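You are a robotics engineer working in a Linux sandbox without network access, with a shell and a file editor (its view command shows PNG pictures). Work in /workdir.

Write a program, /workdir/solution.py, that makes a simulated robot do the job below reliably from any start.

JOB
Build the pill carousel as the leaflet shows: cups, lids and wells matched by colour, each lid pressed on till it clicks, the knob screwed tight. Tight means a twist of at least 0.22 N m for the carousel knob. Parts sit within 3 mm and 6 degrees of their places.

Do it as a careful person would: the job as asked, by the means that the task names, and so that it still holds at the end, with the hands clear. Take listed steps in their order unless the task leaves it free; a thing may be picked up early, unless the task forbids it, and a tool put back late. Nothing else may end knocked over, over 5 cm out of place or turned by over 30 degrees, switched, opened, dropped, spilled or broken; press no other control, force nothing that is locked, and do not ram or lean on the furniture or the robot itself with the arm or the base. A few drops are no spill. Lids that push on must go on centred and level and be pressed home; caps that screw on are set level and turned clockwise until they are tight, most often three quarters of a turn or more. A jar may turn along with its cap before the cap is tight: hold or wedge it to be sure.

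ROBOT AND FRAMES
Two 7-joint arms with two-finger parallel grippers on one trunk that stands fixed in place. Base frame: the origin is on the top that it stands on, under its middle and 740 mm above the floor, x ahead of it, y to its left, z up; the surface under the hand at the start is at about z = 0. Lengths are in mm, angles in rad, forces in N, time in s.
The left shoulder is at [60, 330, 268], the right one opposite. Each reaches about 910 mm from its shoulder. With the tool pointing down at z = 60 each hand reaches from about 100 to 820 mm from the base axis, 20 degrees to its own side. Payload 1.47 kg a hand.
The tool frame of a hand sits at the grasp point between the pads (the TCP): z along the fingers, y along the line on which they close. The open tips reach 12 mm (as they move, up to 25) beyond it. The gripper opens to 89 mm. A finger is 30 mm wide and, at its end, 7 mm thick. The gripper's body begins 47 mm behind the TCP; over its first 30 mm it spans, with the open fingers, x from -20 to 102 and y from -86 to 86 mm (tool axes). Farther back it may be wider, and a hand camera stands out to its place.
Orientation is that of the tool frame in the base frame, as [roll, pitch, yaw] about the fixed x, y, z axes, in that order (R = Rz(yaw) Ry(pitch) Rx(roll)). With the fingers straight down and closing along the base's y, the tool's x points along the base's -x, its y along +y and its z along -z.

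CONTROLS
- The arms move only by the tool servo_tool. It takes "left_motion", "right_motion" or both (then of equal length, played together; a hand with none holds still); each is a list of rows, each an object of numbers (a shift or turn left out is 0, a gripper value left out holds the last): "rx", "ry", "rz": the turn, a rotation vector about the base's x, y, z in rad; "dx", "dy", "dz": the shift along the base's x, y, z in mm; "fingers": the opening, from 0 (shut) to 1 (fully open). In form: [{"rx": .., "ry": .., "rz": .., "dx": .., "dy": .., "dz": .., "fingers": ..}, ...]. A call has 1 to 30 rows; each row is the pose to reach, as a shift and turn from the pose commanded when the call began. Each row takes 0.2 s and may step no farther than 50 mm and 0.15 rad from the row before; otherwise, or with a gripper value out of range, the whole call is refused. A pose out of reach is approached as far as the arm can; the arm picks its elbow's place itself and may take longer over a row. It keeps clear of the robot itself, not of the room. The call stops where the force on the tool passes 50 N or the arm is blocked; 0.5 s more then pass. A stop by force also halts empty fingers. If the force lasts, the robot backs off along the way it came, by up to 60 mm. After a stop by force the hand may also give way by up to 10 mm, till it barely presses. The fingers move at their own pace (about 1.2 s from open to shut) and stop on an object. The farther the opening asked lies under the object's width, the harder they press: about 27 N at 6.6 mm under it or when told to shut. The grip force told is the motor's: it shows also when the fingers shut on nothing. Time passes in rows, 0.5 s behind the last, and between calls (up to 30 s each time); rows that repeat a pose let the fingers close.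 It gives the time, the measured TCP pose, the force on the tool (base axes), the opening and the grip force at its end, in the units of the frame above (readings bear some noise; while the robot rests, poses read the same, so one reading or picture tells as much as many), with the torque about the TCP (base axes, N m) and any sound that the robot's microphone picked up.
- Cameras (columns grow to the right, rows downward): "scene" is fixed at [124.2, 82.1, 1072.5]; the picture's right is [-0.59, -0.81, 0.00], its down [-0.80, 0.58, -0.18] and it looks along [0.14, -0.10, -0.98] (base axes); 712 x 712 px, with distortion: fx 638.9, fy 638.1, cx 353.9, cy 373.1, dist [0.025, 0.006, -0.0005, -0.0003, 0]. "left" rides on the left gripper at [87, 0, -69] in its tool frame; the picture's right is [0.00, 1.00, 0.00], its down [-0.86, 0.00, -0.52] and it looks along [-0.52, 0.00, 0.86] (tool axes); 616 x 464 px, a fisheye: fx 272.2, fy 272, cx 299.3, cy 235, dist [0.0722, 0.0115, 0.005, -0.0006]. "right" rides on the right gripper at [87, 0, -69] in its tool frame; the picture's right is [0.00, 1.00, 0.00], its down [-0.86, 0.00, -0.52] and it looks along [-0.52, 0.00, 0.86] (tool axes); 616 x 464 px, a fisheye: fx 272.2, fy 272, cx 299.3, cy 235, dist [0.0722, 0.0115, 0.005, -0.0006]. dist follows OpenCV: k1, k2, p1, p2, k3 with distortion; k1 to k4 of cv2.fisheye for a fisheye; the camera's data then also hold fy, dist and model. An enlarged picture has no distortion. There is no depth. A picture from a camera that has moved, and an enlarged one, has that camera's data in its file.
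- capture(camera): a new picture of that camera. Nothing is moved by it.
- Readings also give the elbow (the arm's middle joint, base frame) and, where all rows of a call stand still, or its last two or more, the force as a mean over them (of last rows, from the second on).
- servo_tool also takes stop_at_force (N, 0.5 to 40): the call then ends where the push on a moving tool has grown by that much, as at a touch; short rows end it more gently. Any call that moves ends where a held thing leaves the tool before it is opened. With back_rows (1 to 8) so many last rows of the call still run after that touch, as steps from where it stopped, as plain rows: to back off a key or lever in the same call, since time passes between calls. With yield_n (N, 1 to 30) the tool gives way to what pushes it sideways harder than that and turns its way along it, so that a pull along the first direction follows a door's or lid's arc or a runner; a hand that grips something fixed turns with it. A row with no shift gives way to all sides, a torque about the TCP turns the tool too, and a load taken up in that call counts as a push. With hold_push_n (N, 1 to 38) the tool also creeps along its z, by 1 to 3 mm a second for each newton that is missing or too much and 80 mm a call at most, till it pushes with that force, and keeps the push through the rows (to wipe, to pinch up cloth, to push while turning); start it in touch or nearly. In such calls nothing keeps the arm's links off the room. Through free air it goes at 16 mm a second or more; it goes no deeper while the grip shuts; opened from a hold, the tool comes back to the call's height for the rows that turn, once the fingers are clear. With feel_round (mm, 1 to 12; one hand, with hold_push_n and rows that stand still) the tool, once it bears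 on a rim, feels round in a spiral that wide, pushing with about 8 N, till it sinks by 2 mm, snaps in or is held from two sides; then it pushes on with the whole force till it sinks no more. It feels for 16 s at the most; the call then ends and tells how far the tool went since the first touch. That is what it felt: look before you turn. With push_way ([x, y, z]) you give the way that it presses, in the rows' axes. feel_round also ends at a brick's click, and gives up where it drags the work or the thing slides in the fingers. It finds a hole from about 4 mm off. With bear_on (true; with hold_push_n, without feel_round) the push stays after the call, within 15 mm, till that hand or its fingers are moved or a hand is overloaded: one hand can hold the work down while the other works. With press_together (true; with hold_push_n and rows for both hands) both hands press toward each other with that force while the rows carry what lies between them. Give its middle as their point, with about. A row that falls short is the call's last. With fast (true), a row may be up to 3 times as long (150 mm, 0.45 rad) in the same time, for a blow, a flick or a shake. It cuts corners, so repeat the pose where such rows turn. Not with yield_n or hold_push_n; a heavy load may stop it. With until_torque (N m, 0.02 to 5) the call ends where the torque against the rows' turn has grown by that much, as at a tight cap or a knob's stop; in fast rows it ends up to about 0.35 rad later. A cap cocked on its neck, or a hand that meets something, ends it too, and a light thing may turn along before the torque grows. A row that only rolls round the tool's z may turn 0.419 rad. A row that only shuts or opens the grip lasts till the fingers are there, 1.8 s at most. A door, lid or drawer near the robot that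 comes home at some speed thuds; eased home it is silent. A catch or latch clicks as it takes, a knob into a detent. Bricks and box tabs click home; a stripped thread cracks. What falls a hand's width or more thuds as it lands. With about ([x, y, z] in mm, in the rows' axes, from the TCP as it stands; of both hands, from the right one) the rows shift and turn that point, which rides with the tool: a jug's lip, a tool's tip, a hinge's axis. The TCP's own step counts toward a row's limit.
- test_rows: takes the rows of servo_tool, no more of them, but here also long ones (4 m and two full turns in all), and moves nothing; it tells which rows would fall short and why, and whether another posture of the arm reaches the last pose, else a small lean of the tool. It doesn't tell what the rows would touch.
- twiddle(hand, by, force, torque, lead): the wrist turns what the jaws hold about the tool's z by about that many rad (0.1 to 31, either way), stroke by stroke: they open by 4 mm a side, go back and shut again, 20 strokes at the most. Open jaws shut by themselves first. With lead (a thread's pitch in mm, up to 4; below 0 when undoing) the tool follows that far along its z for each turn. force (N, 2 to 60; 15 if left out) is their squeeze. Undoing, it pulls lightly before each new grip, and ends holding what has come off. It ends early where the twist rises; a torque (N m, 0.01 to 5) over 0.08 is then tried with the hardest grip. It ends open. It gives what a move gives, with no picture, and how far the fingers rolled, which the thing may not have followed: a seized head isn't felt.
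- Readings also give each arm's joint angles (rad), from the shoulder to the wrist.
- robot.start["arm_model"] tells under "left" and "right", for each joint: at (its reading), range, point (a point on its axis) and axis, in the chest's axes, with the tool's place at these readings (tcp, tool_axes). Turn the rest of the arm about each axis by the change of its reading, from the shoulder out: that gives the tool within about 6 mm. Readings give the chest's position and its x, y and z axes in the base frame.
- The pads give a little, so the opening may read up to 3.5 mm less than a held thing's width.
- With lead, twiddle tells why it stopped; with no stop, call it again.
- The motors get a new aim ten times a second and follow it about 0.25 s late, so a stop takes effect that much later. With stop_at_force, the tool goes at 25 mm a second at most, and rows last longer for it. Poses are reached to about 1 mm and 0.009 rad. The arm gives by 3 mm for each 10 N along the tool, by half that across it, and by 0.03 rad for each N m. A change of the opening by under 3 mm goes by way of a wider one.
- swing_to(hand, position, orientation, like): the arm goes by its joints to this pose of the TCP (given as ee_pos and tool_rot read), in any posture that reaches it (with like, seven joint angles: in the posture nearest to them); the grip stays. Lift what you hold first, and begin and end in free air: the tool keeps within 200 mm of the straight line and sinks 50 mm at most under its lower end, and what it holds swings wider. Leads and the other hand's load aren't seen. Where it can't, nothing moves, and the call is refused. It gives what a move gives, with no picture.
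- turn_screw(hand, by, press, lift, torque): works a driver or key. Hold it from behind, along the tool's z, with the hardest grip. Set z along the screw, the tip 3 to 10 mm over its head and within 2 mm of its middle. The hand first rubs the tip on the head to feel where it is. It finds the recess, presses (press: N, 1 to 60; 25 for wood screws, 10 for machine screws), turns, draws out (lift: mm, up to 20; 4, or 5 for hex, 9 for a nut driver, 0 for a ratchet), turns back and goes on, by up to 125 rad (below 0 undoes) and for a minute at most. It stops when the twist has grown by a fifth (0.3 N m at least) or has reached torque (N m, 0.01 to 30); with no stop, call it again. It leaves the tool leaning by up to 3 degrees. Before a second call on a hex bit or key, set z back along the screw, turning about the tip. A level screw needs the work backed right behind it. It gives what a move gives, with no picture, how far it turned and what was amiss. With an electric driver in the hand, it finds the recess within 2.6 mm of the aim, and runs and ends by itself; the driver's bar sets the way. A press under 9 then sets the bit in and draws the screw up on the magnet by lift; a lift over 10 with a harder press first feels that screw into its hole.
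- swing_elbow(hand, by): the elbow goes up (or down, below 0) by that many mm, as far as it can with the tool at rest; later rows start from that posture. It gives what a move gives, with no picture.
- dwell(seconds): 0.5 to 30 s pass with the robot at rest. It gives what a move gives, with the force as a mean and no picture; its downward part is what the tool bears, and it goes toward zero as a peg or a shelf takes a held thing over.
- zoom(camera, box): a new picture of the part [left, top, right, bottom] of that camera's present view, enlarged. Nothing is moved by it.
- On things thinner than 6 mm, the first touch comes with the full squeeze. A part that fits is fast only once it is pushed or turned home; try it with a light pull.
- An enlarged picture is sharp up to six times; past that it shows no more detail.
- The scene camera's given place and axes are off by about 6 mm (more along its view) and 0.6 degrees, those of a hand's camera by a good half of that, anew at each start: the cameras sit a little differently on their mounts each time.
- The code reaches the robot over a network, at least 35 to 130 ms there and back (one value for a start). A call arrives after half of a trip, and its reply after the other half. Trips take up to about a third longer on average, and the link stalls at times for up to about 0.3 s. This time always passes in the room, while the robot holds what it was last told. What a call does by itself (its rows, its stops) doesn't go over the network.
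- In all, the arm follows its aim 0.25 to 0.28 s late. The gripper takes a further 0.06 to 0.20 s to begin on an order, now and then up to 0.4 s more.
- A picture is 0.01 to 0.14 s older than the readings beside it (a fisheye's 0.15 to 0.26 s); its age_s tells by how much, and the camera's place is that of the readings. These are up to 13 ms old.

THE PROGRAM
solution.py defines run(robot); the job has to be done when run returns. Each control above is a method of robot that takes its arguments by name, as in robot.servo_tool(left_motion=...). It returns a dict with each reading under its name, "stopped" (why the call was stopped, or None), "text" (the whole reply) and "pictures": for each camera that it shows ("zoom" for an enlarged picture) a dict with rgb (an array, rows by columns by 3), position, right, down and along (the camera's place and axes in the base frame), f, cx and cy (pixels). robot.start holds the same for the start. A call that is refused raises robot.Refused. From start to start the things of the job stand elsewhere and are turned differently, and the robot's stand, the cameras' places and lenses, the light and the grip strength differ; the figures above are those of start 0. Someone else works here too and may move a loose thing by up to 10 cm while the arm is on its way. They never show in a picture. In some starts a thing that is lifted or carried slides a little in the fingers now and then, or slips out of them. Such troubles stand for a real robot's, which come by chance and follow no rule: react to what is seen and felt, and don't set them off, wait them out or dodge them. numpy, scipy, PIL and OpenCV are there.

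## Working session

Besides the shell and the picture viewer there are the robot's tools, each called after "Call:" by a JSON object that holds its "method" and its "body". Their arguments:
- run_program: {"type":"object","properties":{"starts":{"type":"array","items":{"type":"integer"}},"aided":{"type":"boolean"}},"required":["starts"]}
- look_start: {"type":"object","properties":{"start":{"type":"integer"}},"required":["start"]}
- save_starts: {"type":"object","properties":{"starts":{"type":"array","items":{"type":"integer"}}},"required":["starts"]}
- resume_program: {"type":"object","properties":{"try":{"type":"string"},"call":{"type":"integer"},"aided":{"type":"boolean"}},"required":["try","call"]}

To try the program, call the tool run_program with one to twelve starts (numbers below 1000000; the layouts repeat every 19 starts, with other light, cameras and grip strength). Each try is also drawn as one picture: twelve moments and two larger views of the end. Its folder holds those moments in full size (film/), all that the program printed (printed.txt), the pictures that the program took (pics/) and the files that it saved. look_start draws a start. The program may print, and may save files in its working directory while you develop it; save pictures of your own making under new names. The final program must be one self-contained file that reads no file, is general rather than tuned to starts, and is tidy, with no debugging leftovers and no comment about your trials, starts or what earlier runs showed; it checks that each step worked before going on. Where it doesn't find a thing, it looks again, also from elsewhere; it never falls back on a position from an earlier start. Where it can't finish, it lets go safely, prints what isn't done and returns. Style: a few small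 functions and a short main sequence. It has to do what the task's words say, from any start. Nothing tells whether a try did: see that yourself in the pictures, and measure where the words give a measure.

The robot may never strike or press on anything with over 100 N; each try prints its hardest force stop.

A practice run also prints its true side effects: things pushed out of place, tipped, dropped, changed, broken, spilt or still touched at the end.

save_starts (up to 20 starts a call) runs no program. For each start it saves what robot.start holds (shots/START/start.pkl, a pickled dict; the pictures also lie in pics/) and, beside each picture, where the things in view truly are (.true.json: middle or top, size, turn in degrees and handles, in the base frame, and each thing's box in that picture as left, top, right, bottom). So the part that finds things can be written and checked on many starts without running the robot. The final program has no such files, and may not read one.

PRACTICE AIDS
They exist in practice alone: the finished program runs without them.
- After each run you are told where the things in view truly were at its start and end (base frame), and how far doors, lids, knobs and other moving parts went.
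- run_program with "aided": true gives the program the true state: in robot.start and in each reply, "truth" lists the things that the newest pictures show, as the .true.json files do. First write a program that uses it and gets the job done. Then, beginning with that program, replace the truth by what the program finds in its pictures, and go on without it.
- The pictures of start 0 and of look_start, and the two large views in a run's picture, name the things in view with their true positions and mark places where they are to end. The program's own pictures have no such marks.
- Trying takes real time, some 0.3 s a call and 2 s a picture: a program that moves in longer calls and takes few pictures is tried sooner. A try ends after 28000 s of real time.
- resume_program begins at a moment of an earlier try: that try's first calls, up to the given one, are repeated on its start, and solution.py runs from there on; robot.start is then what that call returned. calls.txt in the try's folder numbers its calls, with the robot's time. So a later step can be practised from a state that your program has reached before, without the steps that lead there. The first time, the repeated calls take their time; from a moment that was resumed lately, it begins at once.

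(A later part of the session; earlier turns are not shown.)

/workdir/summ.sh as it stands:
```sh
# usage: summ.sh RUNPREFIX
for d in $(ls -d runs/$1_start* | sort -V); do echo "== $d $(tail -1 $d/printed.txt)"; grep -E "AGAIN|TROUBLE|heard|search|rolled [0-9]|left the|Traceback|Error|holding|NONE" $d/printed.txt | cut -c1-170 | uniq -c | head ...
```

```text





















































































































































































































































































































































































































































































































































































































































































































































































































































































































































































































































































































































































































































































































































































































































































































































































































































































































































































































































































































































































































































































































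







































































































































































































END 1003.3 1424.48415017128 19

start 42: the program ran to its end; ended at 1113 s after 454 calls; force stops 0; side effects: none; picture: runs/038_start42/film.png
truly, at the start (base frame, mm): carousel base middle [381.0, 36.0, 50.0], turned -91.0 degrees; red pill cup middle [147.0, 409.0, 21.0], turned 29.0 degrees; orange pill cup middle [462.0, 232.0, 21.0], turned 86.0 degrees; yellow pill cup middle [291.0, 194.0, 21.0], turned -107.0 degrees; green pill cup middle [403.0, 336.0, 21.0], turned -36.0 degrees; blue pill cup middle [387.0, 265.0, 21.0], turned -96.0 degrees; purple pill cup middle [226.0, 152.0, 21.0], turned -121.0 degrees; pink pill cup middle [305.0, 387.0, 21.0], turned -21.0 degrees; grey pill cup middle [185.0, 302.0, 21.0], turned -153.0 degrees; spacer sleeve middle [470.0, 421.0, 26.0], turned 118.0 degrees; carousel cover middle [641.0, 288.0, 13.0], turned 46.0 degrees; red cup lid middle [356.0, -127.0, 7.0], turned -122.0 degrees; orange cup lid middle [334.0, -319.0, 7.0], turned 117.0 degrees; yellow cup lid middle [450.0, -197.0, 7.0], turned -103.0 degrees; green cup lid middle [162.0, -49.0, 7.0], turned -167.0 degrees; blue cup lid middle [189.0, -351.0, 7.0], turned 149.0 degrees
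truly, at the end (base frame, mm): carousel base middle [379.0, 36.0, 50.0], turned -91.0 degrees; red pill cup middle [311.0, 37.0, 35.0], turned -121.0 degrees; orange pill cup middle [332.0, 85.0, 35.0], turned 117.0 degrees; yellow pill cup middle [380.0, 105.0, 35.0], turned -106.0 degrees; green pill cup middle [427.0, 83.0, 35.0], turned -56.0 degrees; blue pill cup middle [447.0, 36.0, 35.0], turned -155.0 degrees; purple pill cup middle [427.0, -13.0, 35.0], turned -51.0 degrees; pink pill cup middle [378.0, -32.0, 35.0], turned -61.0 degrees; grey pill cup middle [331.0, -12.0, 35.0], turned 179.0 degrees; spacer sleeve middle [378.0, 36.0, 40.0], turned 148.0 degrees; carousel cover middle [379.0, 37.0, 78.0], turned 157.0 degrees; red cup lid middle [311.0, 37.0, 53.0], turned -72.0 degrees; orange cup lid middle [332.0, 85.0, 53.0], turned 168.0 degrees; yellow cup lid middle [380.0, 105.0, 53.0], turned -132.0 degrees; green cup lid middle [427.0, 83.0, 53.0], turned -127.0 degrees; blue cup lid middle [447.0, 36.0, 53.0], turned -81.0 degrees













































































































































































































































































































































































































































































































































































































































































































































































































































































































































































































































































































































































































































































































































































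





















































































































































































































































































































































































































































































































































































































































































































































































































































































































































































































































































































































































END 1112.5 1457.9374685287476 19

start 41: the program ran to its end; ended at 1387 s after 619 calls; force stops 0; side effects: none; picture: runs/038_start41/film.png
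truly, at the start (base frame, mm): carousel base middle [360.0, -63.0, 50.0], turned -88.0 degrees; red pill cup middle [238.0, 236.0, 21.0], turned -1.0 degrees; orange pill cup middle [441.0, 118.0, 21.0], turned -146.0 degrees; yellow pill cup middle [352.0, 91.0, 21.0], turned 137.0 degrees; green pill cup middle [453.0, 267.0, 21.0], turned -168.0 degrees; blue pill cup middle [331.0, 152.0, 21.0], turned -70.0 degrees; purple pill cup middle [173.0, -28.0, 21.0], turned -82.0 degrees; pink pill cup middle [413.0, 189.0, 21.0], turned 17.0 degrees; grey pill cup middle [240.0, 112.0, 21.0], turned -171.0 degrees; spacer sleeve middle [99.0, 45.0, 26.0], turned 3.0 degrees; carousel cover middle [643.0, 156.0, 13.0], turned 44.0 degrees; red cup lid middle [312.0, -210.0, 7.0], turned -86.0 degrees; orange cup lid middle [377.0, -388.0, 7.0], turned -79.0 degrees; yellow cup lid middle [516.0, -240.0, 7.0], turned -93.0 degrees; green cup lid middle [187.0, -171.0, 7.0], turned 54.0 degrees; blue cup lid middle [118.0, -439.0, 7.0], turned -44.0 degrees
truly, at the end (base frame, mm): carousel base middle [359.0, -64.0, 50.0], turned -88.0 degrees; red pill cup middle [291.0, -66.0, 35.0], turned 19.0 degrees; orange pill cup middle [310.0, -17.0, 35.0], turned -97.0 degrees; yellow pill cup middle [357.0, 4.0, 35.0], turned 156.0 degrees; green pill cup middle [406.0, -15.0, 35.0], turned -178.0 degrees; blue pill cup middle [427.0, -62.0, 35.0], turned -114.0 degrees; purple pill cup middle [409.0, -111.0, 35.0], turned 7.0 degrees; pink pill cup middle [361.0, -132.0, 35.0], turned 16.0 degrees; grey pill cup middle [312.0, -113.0, 35.0], turned 168.0 degrees; spacer sleeve middle [359.0, -65.0, 40.0], turned 12.0 degrees; carousel cover middle [359.0, -64.0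, 78.0], turned 159.0 degrees; red cup lid middle [291.0, -66.0, 53.0], turned -37.0 degrees; orange cup lid middle [310.0, -17.0, 53.0], turned -30.0 degrees; yellow cup lid middle [357.0, 4.0, 53.0], turned -74.0 degrees; green cup lid middle [406.0, -15.0, 53.0], turned 104.0 degrees; blue cup lid middle [427.0, -62.0, 53.0], turned 114.0 degrees
































































































































































































































































































































































































































































































































































































































































































































































































































































































































































































































































































































































































































































































































































































































































































































































































































































































































































































































































































































































































































































































































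


































































































































































































































































































































































































































END 1387.4 1690.7805514335632 19
```

```bash
cd /workdir; sh summ.sh 038 14 | sed 's/  */ /g' | cut -c1-130
```

```text
== runs/038_start41 END 1387.4 1690.7805514335632 19
 1 AGAIN the green lid is not where it was
 5 AGAIN the white cover has slid in the fingers
 1 holding 25 -0.648 [2.44 3.25 1.16] [-1.2 4.7 13. ]
 1 rolled 39.061 True True [359.1 -63.9 126.2]
== runs/038_start42 END 1112.5 1457.9374685287476 19
 1 AGAIN the grey cup is not where it was
 1 holding 12 -0.6490000000000001 [ 1.27 -2.43 2.06] [-2.4 -2.4 14.6]
 1 rolled 37.664 True True [378.6 36.1 125.6]
== runs/038_start43 END 1003.3 1424.48415017128 19
 1 holding 6 -0.6509999999999998 [ 1.82 -2.24 2.06] [-2.3 -1.1 14.6]
 1 rolled 37.926 True True [340.6 -85.3 123.4]
== runs/038_start45 END 2418.9 2379.459345817566 18
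 1 AGAIN the left arm has no clear way
 1 AGAIN the grey cup is not where it was
 5 AGAIN the left arm has no clear way
 3 AGAIN the pink cup has slid in the fingers
 2 AGAIN the white cover has slid in the fingers
 1 AGAIN the black knob is not in the fingers
 3 AGAIN the right arm has no clear way
 1 AGAIN the black knob is not to be found
 4 AGAIN the right arm has no clear way
 1 TROUBLE the black knob could not be fitted: the right arm has no clear way
== runs/038_start46 END 1289.2 1645.4709641933441 19
 1 AGAIN the pink cup has slid in the fingers
 3 AGAIN the white cover has slid in the fingers
 1 AGAIN the white cover does not sit right
 1 holding 23 -0.6529999999999999 [2.19 0.66 2.16] [-1.8 2.6 13.6]
 1 rolled 37.245 True True [ 359.2 -111.8 123.5]
== runs/038_start50 END 1320.2 1666.9272546768188 19
 4 AGAIN the pink cup has slid in the fingers
 1 AGAIN the red lid is not where it was
 1 holding 21 -0.6509999999999999 [1.25 2.33 2.16] [-2.2 5. 15.1]
 1 rolled 37.246 True True [ 317.2 -177.6 122.4]
== runs/038_start51 END 1127.7 1489.1191589832306 19
 1 > 100.3 servo_tool stopped in row 7 (left hand): the held thing left the tool; the commanded pose is now the measured one
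 1 AGAIN the green cup is not in the fingers
 1 AGAIN the green cup is not where it was
 2 AGAIN the white cover has slid in the fingers
 1 AGAIN the left arm has no clear way
 1 holding 24 -0.646 [1.08 1.78 2.06] [-4.4 4.2 14.7]
 1 rolled 37.734 True True [342.7 -78.4 123. ]
== runs/038_start52 END 994.7 1393.1718592643738 19
 1 holding 6 -0.653 [ 1.36 -1.61 2.06] [-5.1 -3.3 15. ]
 1 rolled 38.711 True True [274.4 19.9 122.9]
== runs/038_start53 END 1828.0 1830.3416409492493 17
 1 > 714.4 swing_to heard: thud
 1 > 714.4 swing_to stopped (right hand): the held thing left the tool; the commanded pose is now the measured one
 1 AGAIN the blue lid is not in the fingers
 2 AGAIN the white cover has slid in the fingers
 1 AGAIN the white cover does not sit right
 3 AGAIN the white cover is not to be found
 1 AGAIN the left arm has no clear way
 2 AGAIN the white cover is not to be found
 1 TROUBLE the white cover could not be fitted: the white cover is not to be found
== runs/038_start54 END 1313.8 1697.2849786281586 19
 1 > 383.6 swing_to heard: thud
 1 AGAIN the purple cup is not in the fingers
 1 > 387.2 swing_to stopped (right hand): the held thing left the tool; the commanded pose is now the measured one
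 1 AGAIN the right arm stopped on its way
 1 AGAIN the white cover has slid in the fingers
 1 holding 16 -0.6460000000000001 [1.25 1.98 2.16] [-2.3 3.1 13.8]
 1 rolled 37.803 True True [293.1 -30. 125.4]
== runs/038_start55 END 1334.2 1720.8639962673187 19
 2 AGAIN the pink cup has slid in the fingers
 1 AGAIN the white cover has slid in the fingers
 1 AGAIN the white cover does not sit right
 3 AGAIN the white cover has slid in the fingers
 1 > 1082.5 servo_tool heard: thud
 1 AGAIN the black knob is not in the fingers
 1 > 1086.4 swing_to stopped (right hand): the held thing left the tool; the commanded pose is now the measured one
 1 AGAIN the right arm stopped on its way
 1 holding 15 -0.649 [0.49 1.53 2.06] [-2. 5.6 16.2]
 1 rolled 37.996 True True [ 333.3 -260. 126.1]
== runs/038_start56 END 1073.9 1452.4011738300323 19
 1 AGAIN the grey cup is not where it was
 2 AGAIN the pink cup has slid in the fingers
 1 holding 7 -0.6509999999999999 [ 1.54 -1.32 2.06] [-3.7 -2.1 14.2]
 1 rolled 37.018 True True [326.5 -71.9 124.1]
```

```bash
cd /workdir; ls; ls runs 2>/dev/null | tail -20; wc -l src/*; cat summ.sh brief.sh build.sh mkexp.sh
```

```text
armfit.py
brief.sh
build.sh
cal.pkl
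e1.py
e2.py
e3.py
e4.py
ed.py
exp.py
exp_acc.py
exp_data.py
exp_drop.py
exp_flip.py
exp_swing.py
fit0.py
geo.py
kin.py
lib.py
mkexp.sh
mont.py
off.py
old
pics
proj.py
runs
shots
solution.py
src
start0
summ.sh
t1.py
t10.py
t11.py
t12.py
t13.py
t14.py
t15.py
t16.py
t17.py
t18.py
t19.py
t2.py
t20.py
t21.py
t22.py
t23.py
t24.py
t25.py
t26.py
t27.py
t28.py
t29.py
t3.py
t30.py
t31.py
t4.py
t5.py
t6.py
t7.py
t8.py
t9.py
t_cal.py
t_det.py
t_det2.py
t_grip.py
t_plan.py
t_room.py
t_wood.py
v
033_start36
033_start37
034_start38
034_start39
035_start38
036_start38
036_start39
037_start20
038_start41
038_start42
038_start43
038_start45
038_start46
038_start50
038_start51
038_start52
038_start53
038_start54
038_start55
038_start56
   52 src/a_head.py
   92 src/b_kin.py
  152 src/c_view.py
  180 src/d_parts.py
   63 src/e_room.py
  185 src/f_hand.py
   34 src/g_job.py
  328 src/h_steps.py
  251 src/i_fall.py
   64 src/k_knob.py
   49 src/m_main.py
   48 src/z_exp.py
 1498 total
# usage: summ.sh RUNPREFIX
for d in $(ls -d runs/$1_start* | sort -V); do echo "== $d $(tail -1 $d/printed.txt)"; grep -E "AGAIN|TROUBLE|heard|search|rolled [0-9]|left the|Traceback|Error|holding|NONE" $d/printed.txt | cut -c1-170 | uniq -c | head -${2:-24}; done
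grep -v '^$' runs/$1/printed.txt | grep -vE "^     (base|held|in|seated)|mount|^  found" | sed "s/array//g;s/np.float64//g;s/'name': //;s/'centre': //;s/, 'foot_top_z'.*//;s/  */ /g;s/\([0-9]\.[0-9][0-9]\)[0-9]*/\1/g" | cut -c1-${2:-150}
cat /workdir/src/[a-z]_*.py > /workdir/solution.py
# usage: mkexp.sh folder state expfile
sh build.sh; echo "RESUME = ('$1', $2)" >> solution.py; [ -n "$3" ] && cat $3 >> solution.py; python -c "import ast;ast.parse(open('solution.py').read());print('ok')"
```

```bash
cd /workdir; cat src/a_head.py src/b_kin.py src/c_view.py
```

```text
"""Builds the pill carousel with two arms and their hand cameras. Lengths in mm, angles in rad."""
from contextlib import suppress
from dataclasses import dataclass, replace
from functools import cached_property
from itertools import islice, product

import cv2
import numpy as np
from scipy.ndimage import map_coordinates, maximum_filter
from scipy.optimize import differential_evolution, least_squares
from scipy.spatial.transform import Rotation
import pickle, time  #DBG
np.set_printoptions(precision=2, suppress=True, linewidth=200)  #DBG

UP = np.array([0.0, 0.0, 1.0])


class Trouble(Exception):
    """A step did not work."""


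class Refusal(Trouble):
    """The robot did not take a call, and nothing moved."""


def turn_z(angle):
    c, s = np.cos(angle), np.sin(angle)
    return np.array([[c, -s, 0], [s, c, 0], [0, 0, 1]])


def turn_y(angle):
    c, s = np.cos(angle), np.sin(angle)
    return np.array([[c, 0, s], [0, 1, 0], [-s, 0, c]])


def wrap(angle):
    return (angle + np.pi) % (2 * np.pi) - np.pi


def heading(angle):
    return np.stack([np.cos(angle), np.sin(angle), np.zeros_like(angle)], -1)


def bearing(vector):
    return np.arctan2(vector[1], vector[0])


def pointing_down(yaw, tilt=0.0):
    """The tool's axes with the fingers down; it looks along yaw, and a positive tilt lifts the camera."""
    return turn_z(yaw) @ turn_y(np.pi + tilt)


# ---------------------------------------------------------------- the shape of an arm

UPPER_ARM, FOREARM, WRIST = np.array([[52.5, 0, 293], [-77.5, 0, 342.5], [-76, 0, 246.8]])
TUCKED = (345, 335)   # reach and height of a hand that is drawn in
FINGER_TIP = 24.2     # how far the nearly shut tips reach beyond the TCP
LINKS = [             # the right arm as capsules: joint frame, two ends, radius
    (0, (0, 0, -200), (0, 0, -60), 55), (0, (0, -15, 0), (0, 90, 0), 52),
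    (1, (0, 85, 50), (0, 70, 100), 52), (1, (0, 30, 130), (0, 0, 200), 50),
    (2, (-30, 10, -50), (0, 25, 0), 52), (3, (0, -30, 0), (0, -85, 0), 52),
    (3, (-40, -80, 20), (-77, -60, 70), 52), (3, (-77, -25, 110), (-77, 0, 190), 48),
    (4, (0, -30, -110), (0, -68, 0), 42), (5, (0, -20, 0), (0, 25, 0), 46),
    (5, (-76, 0, -20), (-76, 0, 95), 46)]


def joint_frames(hand, q):
    """Axes and origin of each joint's frame; the last is the tool's."""
    side = hand.side
    r1 = turn_z(side * q[0])
    r2 = r1 @ turn_y(q[1])
    r3 = r2 @ turn_z(side * q[2])
    r4 = r3 @ turn_y(q[3])
    r5 = r4 @ turn_z(side * q[4])
    r6 = r5 @ turn_y(q[5])
    elbow = hand.shoulder + r3 @ UPPER_ARM
    wrist = elbow + r4 @ FOREARM
    return [(r1, hand.shoulder), (r2, hand.shoulder), (r3, elbow), (r4, elbow), (r5, wrist), (r6, wrist),
            (r6 @ turn_z(side * q[6] + np.pi), wrist + r6 @ WRIST)]


def within_limits(hand, q):
    return (q > hand.limits[:, 0] + 0.06).all() and (q < hand.limits[:, 1] - 0.06).all()


def posture(hand, position, axes, swivel=0.0):
    """Elbow-up joint angles for a tool pose, the wrist swivelled out of the arm's plane; None if out of reach."""
    side, azimuth = hand.side, bearing(position - hand.shoulder)
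    roll = wrap(swivel - bearing(axes.T @ heading(azimuth)))
    r6 = axes @ turn_z(np.pi - roll)
    to_wrist = position - r6 @ WRIST - hand.shoulder
    upper, fore = np.linalg.norm(UPPER_ARM), np.linalg.norm(FOREARM)
    bend = (to_wrist @ to_wrist - upper ** 2 - fore ** 2) / (2 * upper * fore)
    if abs(bend) > 1:
        return None
    q4 = np.arccos(bend) + np.arctan2(*UPPER_ARM[::2]) - np.arctan2(*FOREARM[::2])
    v, w = turn_y(-q4) @ UPPER_ARM + FOREARM, r6.T @ to_wrist
    if abs(w[1]) > abs(v[0]):
        return None
    q5 = np.arcsin(-w[1] / v[0])
    q6 = wrap(np.arctan2(v[0] * np.cos(q5), v[2]) - np.arctan2(w[0], w[2]))
    m = r6 @ turn_y(-q6) @ turn_z(-q5) @ turn_y(-q4)
    k = 1 if m[:, 2] @ heading(azimuth) > 0 else -1
    q = np.array([side * bearing(k * m[:, 2]), k * np.arccos(m[2, 2]), side * np.arctan2(k * m[2, 1], -k * m[2, 0]),
                  q4, side * q5, q6, side * roll])
    return q if within_limits(hand, q) else None


def straight_way(hand, q, goal):
    """The first, middle and last posture of a straight move of the TCP, with the least motion of the joints."""
    way, (axes, start) = [q], joint_frames(hand, q)[-1]
    for target in [*np.linspace(start, goal, 5)[1:], goal, goal]:
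        turns, origins = map(np.array, zip(*joint_frames(hand, way[-1])))
        hinges = np.where(np.arange(7)[:, None] % 2, turns[:, :, 1], hand.side * turns[:, :, 2])
        levers = origins[6] - origins[[0, 0, 0, 3, 4, 5, 6]]
        error = np.r_[target - origins[6], np.cross(turns[6].T, axes.T).sum(0) / 2]
        way.append(way[-1] + np.linalg.pinv(np.c_[np.cross(hinges, levers), hinges].T) @ error)
    return [q, way[2], way[-1]] if np.linalg.norm(error) < 1 and within_limits(hand, np.array(way)) else []


def arm_balls(hand, q):
    """The arm as rows of x, y, z, radius, from the shoulder out."""
    frames = joint_frames(hand, q)
    return np.vstack([np.c_[np.linspace(a, b, 3) * (1, hand.side, 1) @ frames[k][0].T + frames[k][1], [radius] * 3]
                      for k, a, b, radius in LINKS])


def gripper_balls(position, axes, gap):
    """The gripper with its camera as rows of x, y, z, radius."""
    half = gap / 2
    tip = np.sqrt(55 ** 2 - (half - 9) ** 2) - 30
    finger = [(x, half + out, tip - back, radius) for x in (-9.5, 0, 9.5)
              for out, back, radius in ((3.5, 5.5, 5.5), (6, 17, 7.5), (8, 30, 9))]
    finger += [(0, half + 13, tip - 48, 15), (0, half / 2 + 46, -62 + (45 - half) / 3, 15), (0, 30, -80, 35)]
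    balls = np.array(finger + [(x, -y, z, radius) for x, y, z, radius in finger]
                     + [(0, 0, -125, 46), (-42, 0, -98, 26), (87, 0, -71, 25), (58, 0, -100, 20)])
    return np.c_[balls[:, :3] @ axes.T + position, balls[:, 3]]


def ball_distance(these, those):
    between = np.linalg.norm(these[:, None, :3] - those[:, :3], axis=-1)
    return (between - these[:, 3:] - those[:, 3]).min()


# ---------------------------------------------------------------- pictures

def tint(rgb):
    """Colour without brightness: the log ratios red/green and green/blue."""
    return -np.diff(np.log(rgb + 4), axis=-1)


def grid(low, high, step):
    """Points on the table between two corners, x along the rows."""
    x, y = np.mgrid[low[0]:high[0]:step, low[1]:high[1]:step]
    return np.stack([x, y, 0 * x], -1).astype(float)


def to_pixels(lens, rays):
    """Where rays, given in the camera's axes, fall in its picture."""
    radial = np.hypot(rays[..., 0], rays[..., 1]) + 1e-9
    if lens.get('model') == 'fisheye':
        angle = np.minimum(np.arctan2(radial, rays[..., 2]), 1.5)
        scale = angle * np.polyval([*lens['dist'][::-1], 1], angle ** 2) / radial
    else:
        scale = 1 / np.maximum(rays[..., 2], 1)
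    return rays[..., :2] * scale[..., None] * (lens['f'], lens.get('fy', lens['f'])) + (lens['cx'], lens['cy'])


class View:
    """A hand camera's picture, placed by the tool's pose and the camera's mount."""

    def __init__(self, hand, picture):
        self.hand, self.lens = hand, picture
        self.tcp, self.axes, self.gap = hand.position, hand.axes, hand.gap
        self.rgb = cv2.GaussianBlur(picture['rgb'].astype(np.float32), (0, 0), 0.8)

    @property
    def eye(self):
        return self.tcp + self.axes @ self.hand.mount[:3]

    def pixels(self, points):
        camera = self.axes @ Rotation.from_rotvec(self.hand.mount[3:]).as_matrix()
        return to_pixels(self.lens, (points - self.eye) @ camera)

    def sample(self, points, image=None):
        """The picture (or an image of its size) at a 2D array of points in the room; 0 outside of it."""
        return cv2.remap(self.rgb if image is None else image, self.pixels(points).astype(np.float32), None,
                         cv2.INTER_LINEAR)

    @cached_property
    def unhidden(self):
        """1 where the picture shows the room, 0 on the gripper and outside of the lens's circle."""
        lit = np.uint8(self.rgb.max(-1) > 8)
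        mask = cv2.fillConvexPoly(lit, cv2.convexHull(cv2.findNonZero(lit)), 1)
        for *centre, radius in gripper_balls(self.tcp, self.axes, self.gap)[:-2]:
            if (centre - self.tcp) @ self.axes[:, 2] > -90:
                size = self.lens['f'] * (radius + 3) / np.linalg.norm(centre - self.eye)
                cv2.circle(mask, self.pixels(np.array(centre)).astype(int).tolist(), int(size), 0, -1)
        return cv2.erode(mask, np.ones((5, 5)), borderValue=0)

    def table(self):
        """1 where the picture shows bare table."""
        bare = (np.abs(tint(self.rgb) - self.hand.table_tint) < (0.09, 0.22)).all(-1)
        return cv2.morphologyEx(bare * self.unhidden, cv2.MORPH_OPEN, np.ones((3, 3)))

    def table_light(self):
        """The brightness of the bare table, in this picture or else in the hand's first."""
        table = self.table() > 0
        return np.median(self.rgb.mean(-1)[table]) + 1 if table.mean() > 0.02 else self.hand.first_view.table_light()


def edge_field(colour):
    """The edges of an image as complex numbers: their strength (up to 1), and twice their normal's angle from axis 0."""
    layers = np.dstack([2 * tint(colour), np.log(colour.mean(-1) + 4)])
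    slope = np.gradient(layers, axis=0) + 1j * np.gradient(layers, axis=1)
    return (slope ** 2).sum(-1) / ((abs(slope) ** 2).sum(-1) + 0.07 ** 2)


def ring_evidence(views, points, radius, height):
    """For each point of a grid, how well the views show the edge of a level circle over it (up to 1)."""
    step = points[1, 0, 0] - points[0, 0, 0]
    offsets = np.arange(-(radius // step) - 2, radius // step + 3) * step
    spoke = offsets[:, None] + 1j * offsets
    ring = np.exp(-((abs(spoke) - radius) / step) ** 2)
    kernel = ring / ring.sum() * np.exp(2j * np.angle(spoke))
    total, weights = 0, 0.5
    for view in views:
        edge = edge_field(view.sample(points + height * UP))
        score = cv2.filter2D(edge.real, -1, kernel.real) + cv2.filter2D(edge.imag, -1, kernel.imag)
        seen = cv2.filter2D(view.sample(points + height * UP, view.unhidden) * 1.0, -1, abs(kernel))
        weight = (seen > 0.6) * (400 / np.linalg.norm(points - view.eye, axis=-1).clip(350)) ** 3
        total, weights = total + weight * score, weights + weight
    return total / weights


def peaks(evidence, points, least):
    """The evidence's peaks and their points, best first."""
    top = (evidence == maximum_filter(evidence, 9)) & (evidence > least)
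    return sorted(zip(evidence[top], points[top]), key=lambda peak: -peak[0])


FAR, NEAR, BOTH = 1, -1, 0   # the side of a circle, seen from the camera, that makes a clean edge


def outline(circles):
    """Points round circles (x, y, z, radius, side), each with its outward direction and the circle's side."""
    rows = [(np.array([x, y, z]) + radius * outward, outward, side) for x, y, z, radius, side in circles
            for outward in heading(np.linspace(0, 2 * np.pi, 48 if radius < 50 else 144, endpoint=False))]
    return tuple(np.array(column) for column in zip(*rows))


def placed(points, pose):
    """Points of a thing in the room, for its pose: x, y, z, yaw, and its lean about the room's x and y."""
    return points @ (Rotation.from_rotvec([*pose[4:], 0]).as_matrix() @ turn_z(pose[3])).T + pose[:3]


def find_edges(view, shape, pose, reach):
    """Looks across a thing's outline for the strongest edge; gives the points, their edge pixels and normals."""
    points, outward, side = shape
    here = placed(points, pose)
    facing = ((placed(points + outward, pose) - here) * (here - view.eye)).sum(1)
    pixel = view.pixels(here)
    along = view.pixels(placed(points + 0.1 * np.cross(UP, outward), pose)) - pixel
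    normal = along[:, ::-1] * (1, -1) / np.linalg.norm(along, axis=1, keepdims=True)
    scale = np.linalg.norm(view.pixels(here + view.axes[:, 1]) - pixel, axis=1)[:, None]   # pixels per mm
    offsets = np.linspace(-reach, reach, 41)
    line = pixel[:, None] + (offsets * scale)[..., None] * normal[:, None]
    colours = np.dstack([map_coordinates(layer, line.T[::-1], order=1, cval=np.nan).T for layer in view.rgb.T.swapaxes(1, 2)])
    slope = np.linalg.norm(np.gradient(colours, offsets, axis=1), axis=-1)
    wanted = (facing * side >= 0) & np.isfinite(slope).all(1) & (view.sample(here[None], view.unhidden)[0] > 0)
    best = np.nan_to_num(slope).argmax(1)
    found = wanted & (best > 0) & (best < 40) & (slope.max(1) > 5)
    return points[found], line[found, best[found]], (normal / scale)[found], wanted.sum()


def misfit(view, edges, pose):
    """How far, in mm, the edges that were found lie from the outline."""
    points, pixels, normals, _ = edges
    return ((view.pixels(placed(points, pose)) - pixels) * normals).sum(1)


def fit_outline(view, shape, pose, free, reaches=(3, 2, 1.2, 1.2)):
    """Moves the free numbers of a pose till the outline lies on edges; gives it and the share that does."""
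    pose = np.array(pose, float)

    def errors(values):
        pose[free] = values
        return np.r_[misfit(view, edges, pose), 0.02 * (values - first) / size]

    first, size = pose[free], np.repeat([1, 0.02], 3)[free]
    for reach in reaches:
        edges = find_edges(view, shape, pose, reach)
        pose[free] = least_squares(errors, pose[free], loss='cauchy', f_scale=reach / 5, x_scale=size).x
    return pose, (abs(misfit(view, edges, pose)) < 0.4).sum() / max(edges[-1], 20)
```

```bash
cd /workdir; cat src/d_parts.py
```

```text
# ---------------------------------------------------------------- the parts

SHADES = {   # tint, and brightness against the table; the colours in the wells' order, clockwise
    'red': (1.3, 0.1, -0.2), 'orange': (0.65, 1.15, 0.05), 'yellow': (0.15, 1.55, 0.25), 'green': (-1.0, 0.7, -0.3),
    'blue': (-0.6, -0.65, -0.1), 'purple': (0.55, -0.8, -0.15), 'pink': (0.45, -0.2, 0.4), 'grey': (0, -0.03, -0.1),
    'white': (0, 0, 0.7), 'black': (-0.03, -0.07, -1.0)}
COLOURS = list(SHADES)[:8]
BASE_RADIUS, WELL_CIRCLE, DISC_TOP, POST_TOP, PITCH = 105.7, 68, 12, 100, 1.25
COVER_RADIUS, NOTCH_HALF = 92, np.pi / 8


@dataclass(frozen=True)
class Kind:
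    name: str
    radius: float   # of its top, where it is gripped
    height: float
    tips: float     # how far over its underside the finger tips stay
    entry: float    # height of its underside where it meets what it goes into or onto
    seat: float     # the same in its place
    edges: tuple    # height, radius and clean side of the circles that outline it
    hollow: int     # the end that is open: 1 the top, -1 the underside, 0 both
    thread: float = 0   # the last part of its way, which it is screwed


CUP = Kind('cup', 17, 42, 21, 28, 14, ((41.4, 16.85, FAR), (42.1, 14.1, NEAR), (1.4, 16.8, NEAR)), 1)
LID = Kind('lid', 20.3, 13, 2.3, 56, 46, ((12.4, 20.25, BOTH), (1, 20.1, NEAR)), -1)
SLEEVE = Kind('sleeve', 12, 52, 30, POST_TOP, 14, ((52, 12, BOTH), (0, 12, NEAR)), 0)
COVER = Kind('cover', 16, 25, 7, POST_TOP, 66, ((25, 16, BOTH),), 0)
KNOB = Kind('knob', 16.7, 21, 6, POST_TOP, 91, ((21, 16.7, FAR), (0, 16.7, NEAR)), -1, thread=7.4)


def shade(view, centre, radius):
    """Tint and brightness of a level ring in a view, against the table round it."""
    around = heading(np.arange(24) * np.pi / 12)[None]
    ring, table = view.sample(centre + radius * around)[0], view.sample(centre * (1, 1, 0) + (radius + 28) * around)[0]
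    ring = ring[ring.min(1).argsort()[:8]]   # the third with the least glare
    return np.r_[np.median(tint(ring), axis=0) - view.hand.white, np.log((np.median(ring.mean(1)) + 1) / (np.median(table.mean(1)) + 1))]


@dataclass(eq=False)
class Part:
    kind: Kind
    colour: str
    pose: np.ndarray = None   # of the middle of its underside; the cover's yaw points at its notch
    fallen: bool = False      # it may not be upright

    def __str__(self):
        return f'the {self.colour} {self.kind.name}'

    def outline(self):
        return outline([(0, 0, *edge) for edge in self.kind.edges])

    def cylinders(self, colours=SHADES):
        if self.pose is None or self.colour not in colours:
            return []
        x, y, z = self.pose[:3]
        return [(x, y, self.kind.radius, z + self.kind.height)] + [(x, y, COVER_RADIUS, z + 4)] * (self.kind is COVER)

    def colour_error(self, views, foot):
        """How far the look of a top over this foot is from this part's."""
        centre, radius = foot + self.kind.height * UP, self.kind.radius - (1.5 if self.kind is CUP else 4)
        shades = [shade(view, centre, radius) for view in views
                  if view.sample(centre[None, None], view.unhidden) and np.linalg.norm(view.eye - centre) < 750]
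        if not shades:
            return 9
        errors = {colour: np.linalg.norm((np.median(shades, axis=0) - SHADES[colour]) * (1, 1, 0.6))
                  for colour in (COLOURS if self.colour in COLOURS else [self.colour])}
        return 3 * errors[self.colour] - 2 * min(errors.values())

    def notch(self, view, pose):
        """The yaw at which the light rim of the cover's notch shows best."""
        def brightness(shift, yaw):
            sides = [np.linspace(46, 88, 15)[:, None] * heading(angle) + shift * heading(angle + np.pi / 2) + 2 * UP
                     for angle in (-NOTCH_HALF, NOTCH_HALF)]
            return np.log(view.sample(placed(np.array(sides), np.r_[pose[:3], yaw, pose[4:]])).min(-1) + 10)

        return max(np.radians(np.arange(-180, 180, 0.5)), key=lambda yaw: np.clip(
            brightness(0, yaw) - np.maximum(brightness(-2.5, yaw), brightness(2.5, yaw)), -0.1, 0.2).sum())

    def locate(self, view):
        """The part's exact pose in a close view; None if it is not there."""
        fits = [fit_outline(view, self.outline(), self.pose + np.r_[shift, 0, 0, 0, 0], [0, 1])
                for shift in ((0, 0), (4, 0), (-4, 0), (0, 4), (0, -4))]
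        found, share = max(fits, key=lambda fit: fit[1])
        self.note = (round(float(share), 2), round(float(self.colour_error([view], found[:3])), 2))  #DBG
        return found if share > 0.45 and self.colour_error([view], found[:3]) < 1 else None


def find_parts(views, wanted, taken, points):
    """Gives the wanted parts the places on this grid that suit their shape and colour best, outside of these cylinders."""
    offers = []
    for part in wanted:
        part.pose = None
    for kind in {part.kind for part in wanted}:
        evidence = ring_evidence(views, points, *((COVER_RADIUS, 2) if kind is COVER else (kind.radius, kind.height)))
        for strength, foot in peaks(evidence, points, 0.3)[:40]:
            offers += [(strength - 0.5 * part.colour_error(views, foot), part, foot) for part in wanted if part.kind is kind]
    for merit, part, foot in sorted(offers, key=lambda offer: -offer[0]):
        if merit > 0.1 and part.pose is None and all(np.hypot(x - foot[0], y - foot[1]) > r + 10 for x, y, r, _ in taken):
            part.pose = np.r_[foot, 0, 0, 0]
            taken = taken + part.cylinders()
            part.merit = merit  #DBG


class Base:
    """The carousel's base with the parts fitted to it; its own x axis points at the red well."""

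    def __init__(self):
        self.pose, self.fitted = np.zeros(6), []

    @staticmethod
    def spot(colour):
        """The well of a colour, or else the post, in the base's own axes."""
        return WELL_CIRCLE * heading(-COLOURS.index(colour) * np.pi / 4) if colour in COLOURS else np.zeros(3)

    def seat(self, part):
        """The pose in which a part belongs."""
        return np.r_[placed(self.spot(part.colour) + part.kind.seat * UP, self.pose), self.pose[3:]]

    def rim(self, colour):
        """The circles that show of a well or the post, or of what is on it; the first is the outer rim."""
        x, y, _ = self.spot(colour)
        for part in self.fitted[::-1]:
            if part.colour == colour:
                return [(x, y, z + part.kind.seat, radius, side) for z, radius, side in part.kind.edges if z > 5]
        return [(x, y, 27.5, 20.7, FAR), (x, y, 25.8, 17.55, NEAR)] if colour in COLOURS else []

    def outline(self):
        return outline([(0, 0, DISC_TOP, BASE_RADIUS, FAR)] + [circle for colour in (*COLOURS, 'white') for circle in self.rim(colour)])

    def cylinders(self, colours=SHADES):
        wells = [(*placed(self.spot(colour), self.pose)[:2], 20.7, 30) for colour in COLOURS if colour in colours]
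        on_it = [cylinder for part in self.fitted for cylinder in replace(part, pose=self.seat(part)).cylinders(colours)]
        return [(*self.pose[:2], BASE_RADIUS, DISC_TOP), (*self.pose[:2], 5, POST_TOP)] * ('white' in colours) + wells + on_it

    def colour_match(self, view, pose):
        """How well the rims' colours, for this pose, agree with what they should be (up to 1)."""
        around = heading(np.arange(12) * np.pi / 6)
        rims = np.array([(x, y, z) + (radius - 1.5) * around for x, y, z, radius, _ in (self.rim(c)[0] for c in COLOURS)])
        seen, tints = tint(view.sample(placed(rims, pose))), np.array([SHADES[colour][:2] for colour in COLOURS])
        seen, tints = seen - seen.mean((0, 1)), (tints - tints.mean(0))[:, None].repeat(12, 1)
        return (seen * tints).sum() / (np.linalg.norm(seen) * np.linalg.norm(tints) + 1e-9)

    def locate(self, view, free=(0, 1, 3)):
        """The base's pose in a view: where it was, else nearby; None if it is not in sight."""
        pose, share = fit_outline(view, self.outline(), self.pose, list(free))
        if share < 0.7 or self.colour_match(view, pose) < 0.6:
            points = grid(self.pose[:2] - 250, self.pose[:2] + 250, 2)
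            anew = np.r_[points.reshape(-1, 3)[ring_evidence([view], points, BASE_RADIUS, DISC_TOP).argmax()], 0, 0, 0]
            anew, _ = fit_outline(view, outline([(0, 0, DISC_TOP, BASE_RADIUS, FAR)]), anew, [k for k in free if k < 3], (5, 3))
            anew[3] = max(np.radians(np.arange(-180, 180)), key=lambda yaw: self.colour_match(view, np.r_[anew[:3], yaw, 0, 0]))
            pose, share = max((pose, share), fit_outline(view, self.outline(), anew, list(free), (2, 1.5, 1.2, 1.2)),
                              key=lambda fit: fit[1] + self.colour_match(view, fit[0]))
        self.note = (round(float(share), 2), round(float(self.colour_match(view, pose)), 2))  #DBG
        return pose if share > 0.25 and self.colour_match(view, pose) > 0.45 else None


def calibrate(hand, views, base):
    """Fits the camera's mount, and the base's pose, so that these views of the base agree."""
    shape, given = base.outline(), hand.mount.copy()
    poses = [base.locate(view, free=(0, 1, 2, 3)) for view in views]
    if len(views) < 3 or any(pose is None for pose in poses):
        return False

    def errors(values):
        hand.mount, base.pose[[0, 1, 3]] = values[:6], values[6:]
        return np.concatenate([misfit(view, found, base.pose) for view, found in zip(views, edges)]
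                              + [(hand.mount - given) * np.repeat([0.03, 20], 3)])

    values = np.r_[given, poses[0][[0, 1, 3]]]
    for spread in (2, 0.25):
        edges = [find_edges(view, shape, pose, 1.2) for view, pose in zip(views, poses)]
        values = least_squares(errors, values, loss='cauchy', f_scale=spread, x_scale=[1, 1, 1, .004, .004, .004, 1, 1, .01]).x
        poses = [base.pose] * len(views)
    errors(values)
    print('  mount', hand.name, (hand.mount - given) * np.repeat([1, 1000], 3), base.pose, np.array([(abs(misfit(view, found, base.pose)) < 0.4).sum() / found[-1] for view, found in zip(views, edges)]))  #DBG
    hand.white = np.median(tint(views[0].sample(placed(30 * heading(np.arange(24.0))[None] + DISC_TOP * UP, base.pose))[0]), axis=0)
    return all((abs(misfit(view, found, base.pose)) < 0.4).sum() > 0.5 * found[-1] for view, found in zip(views, edges))
```

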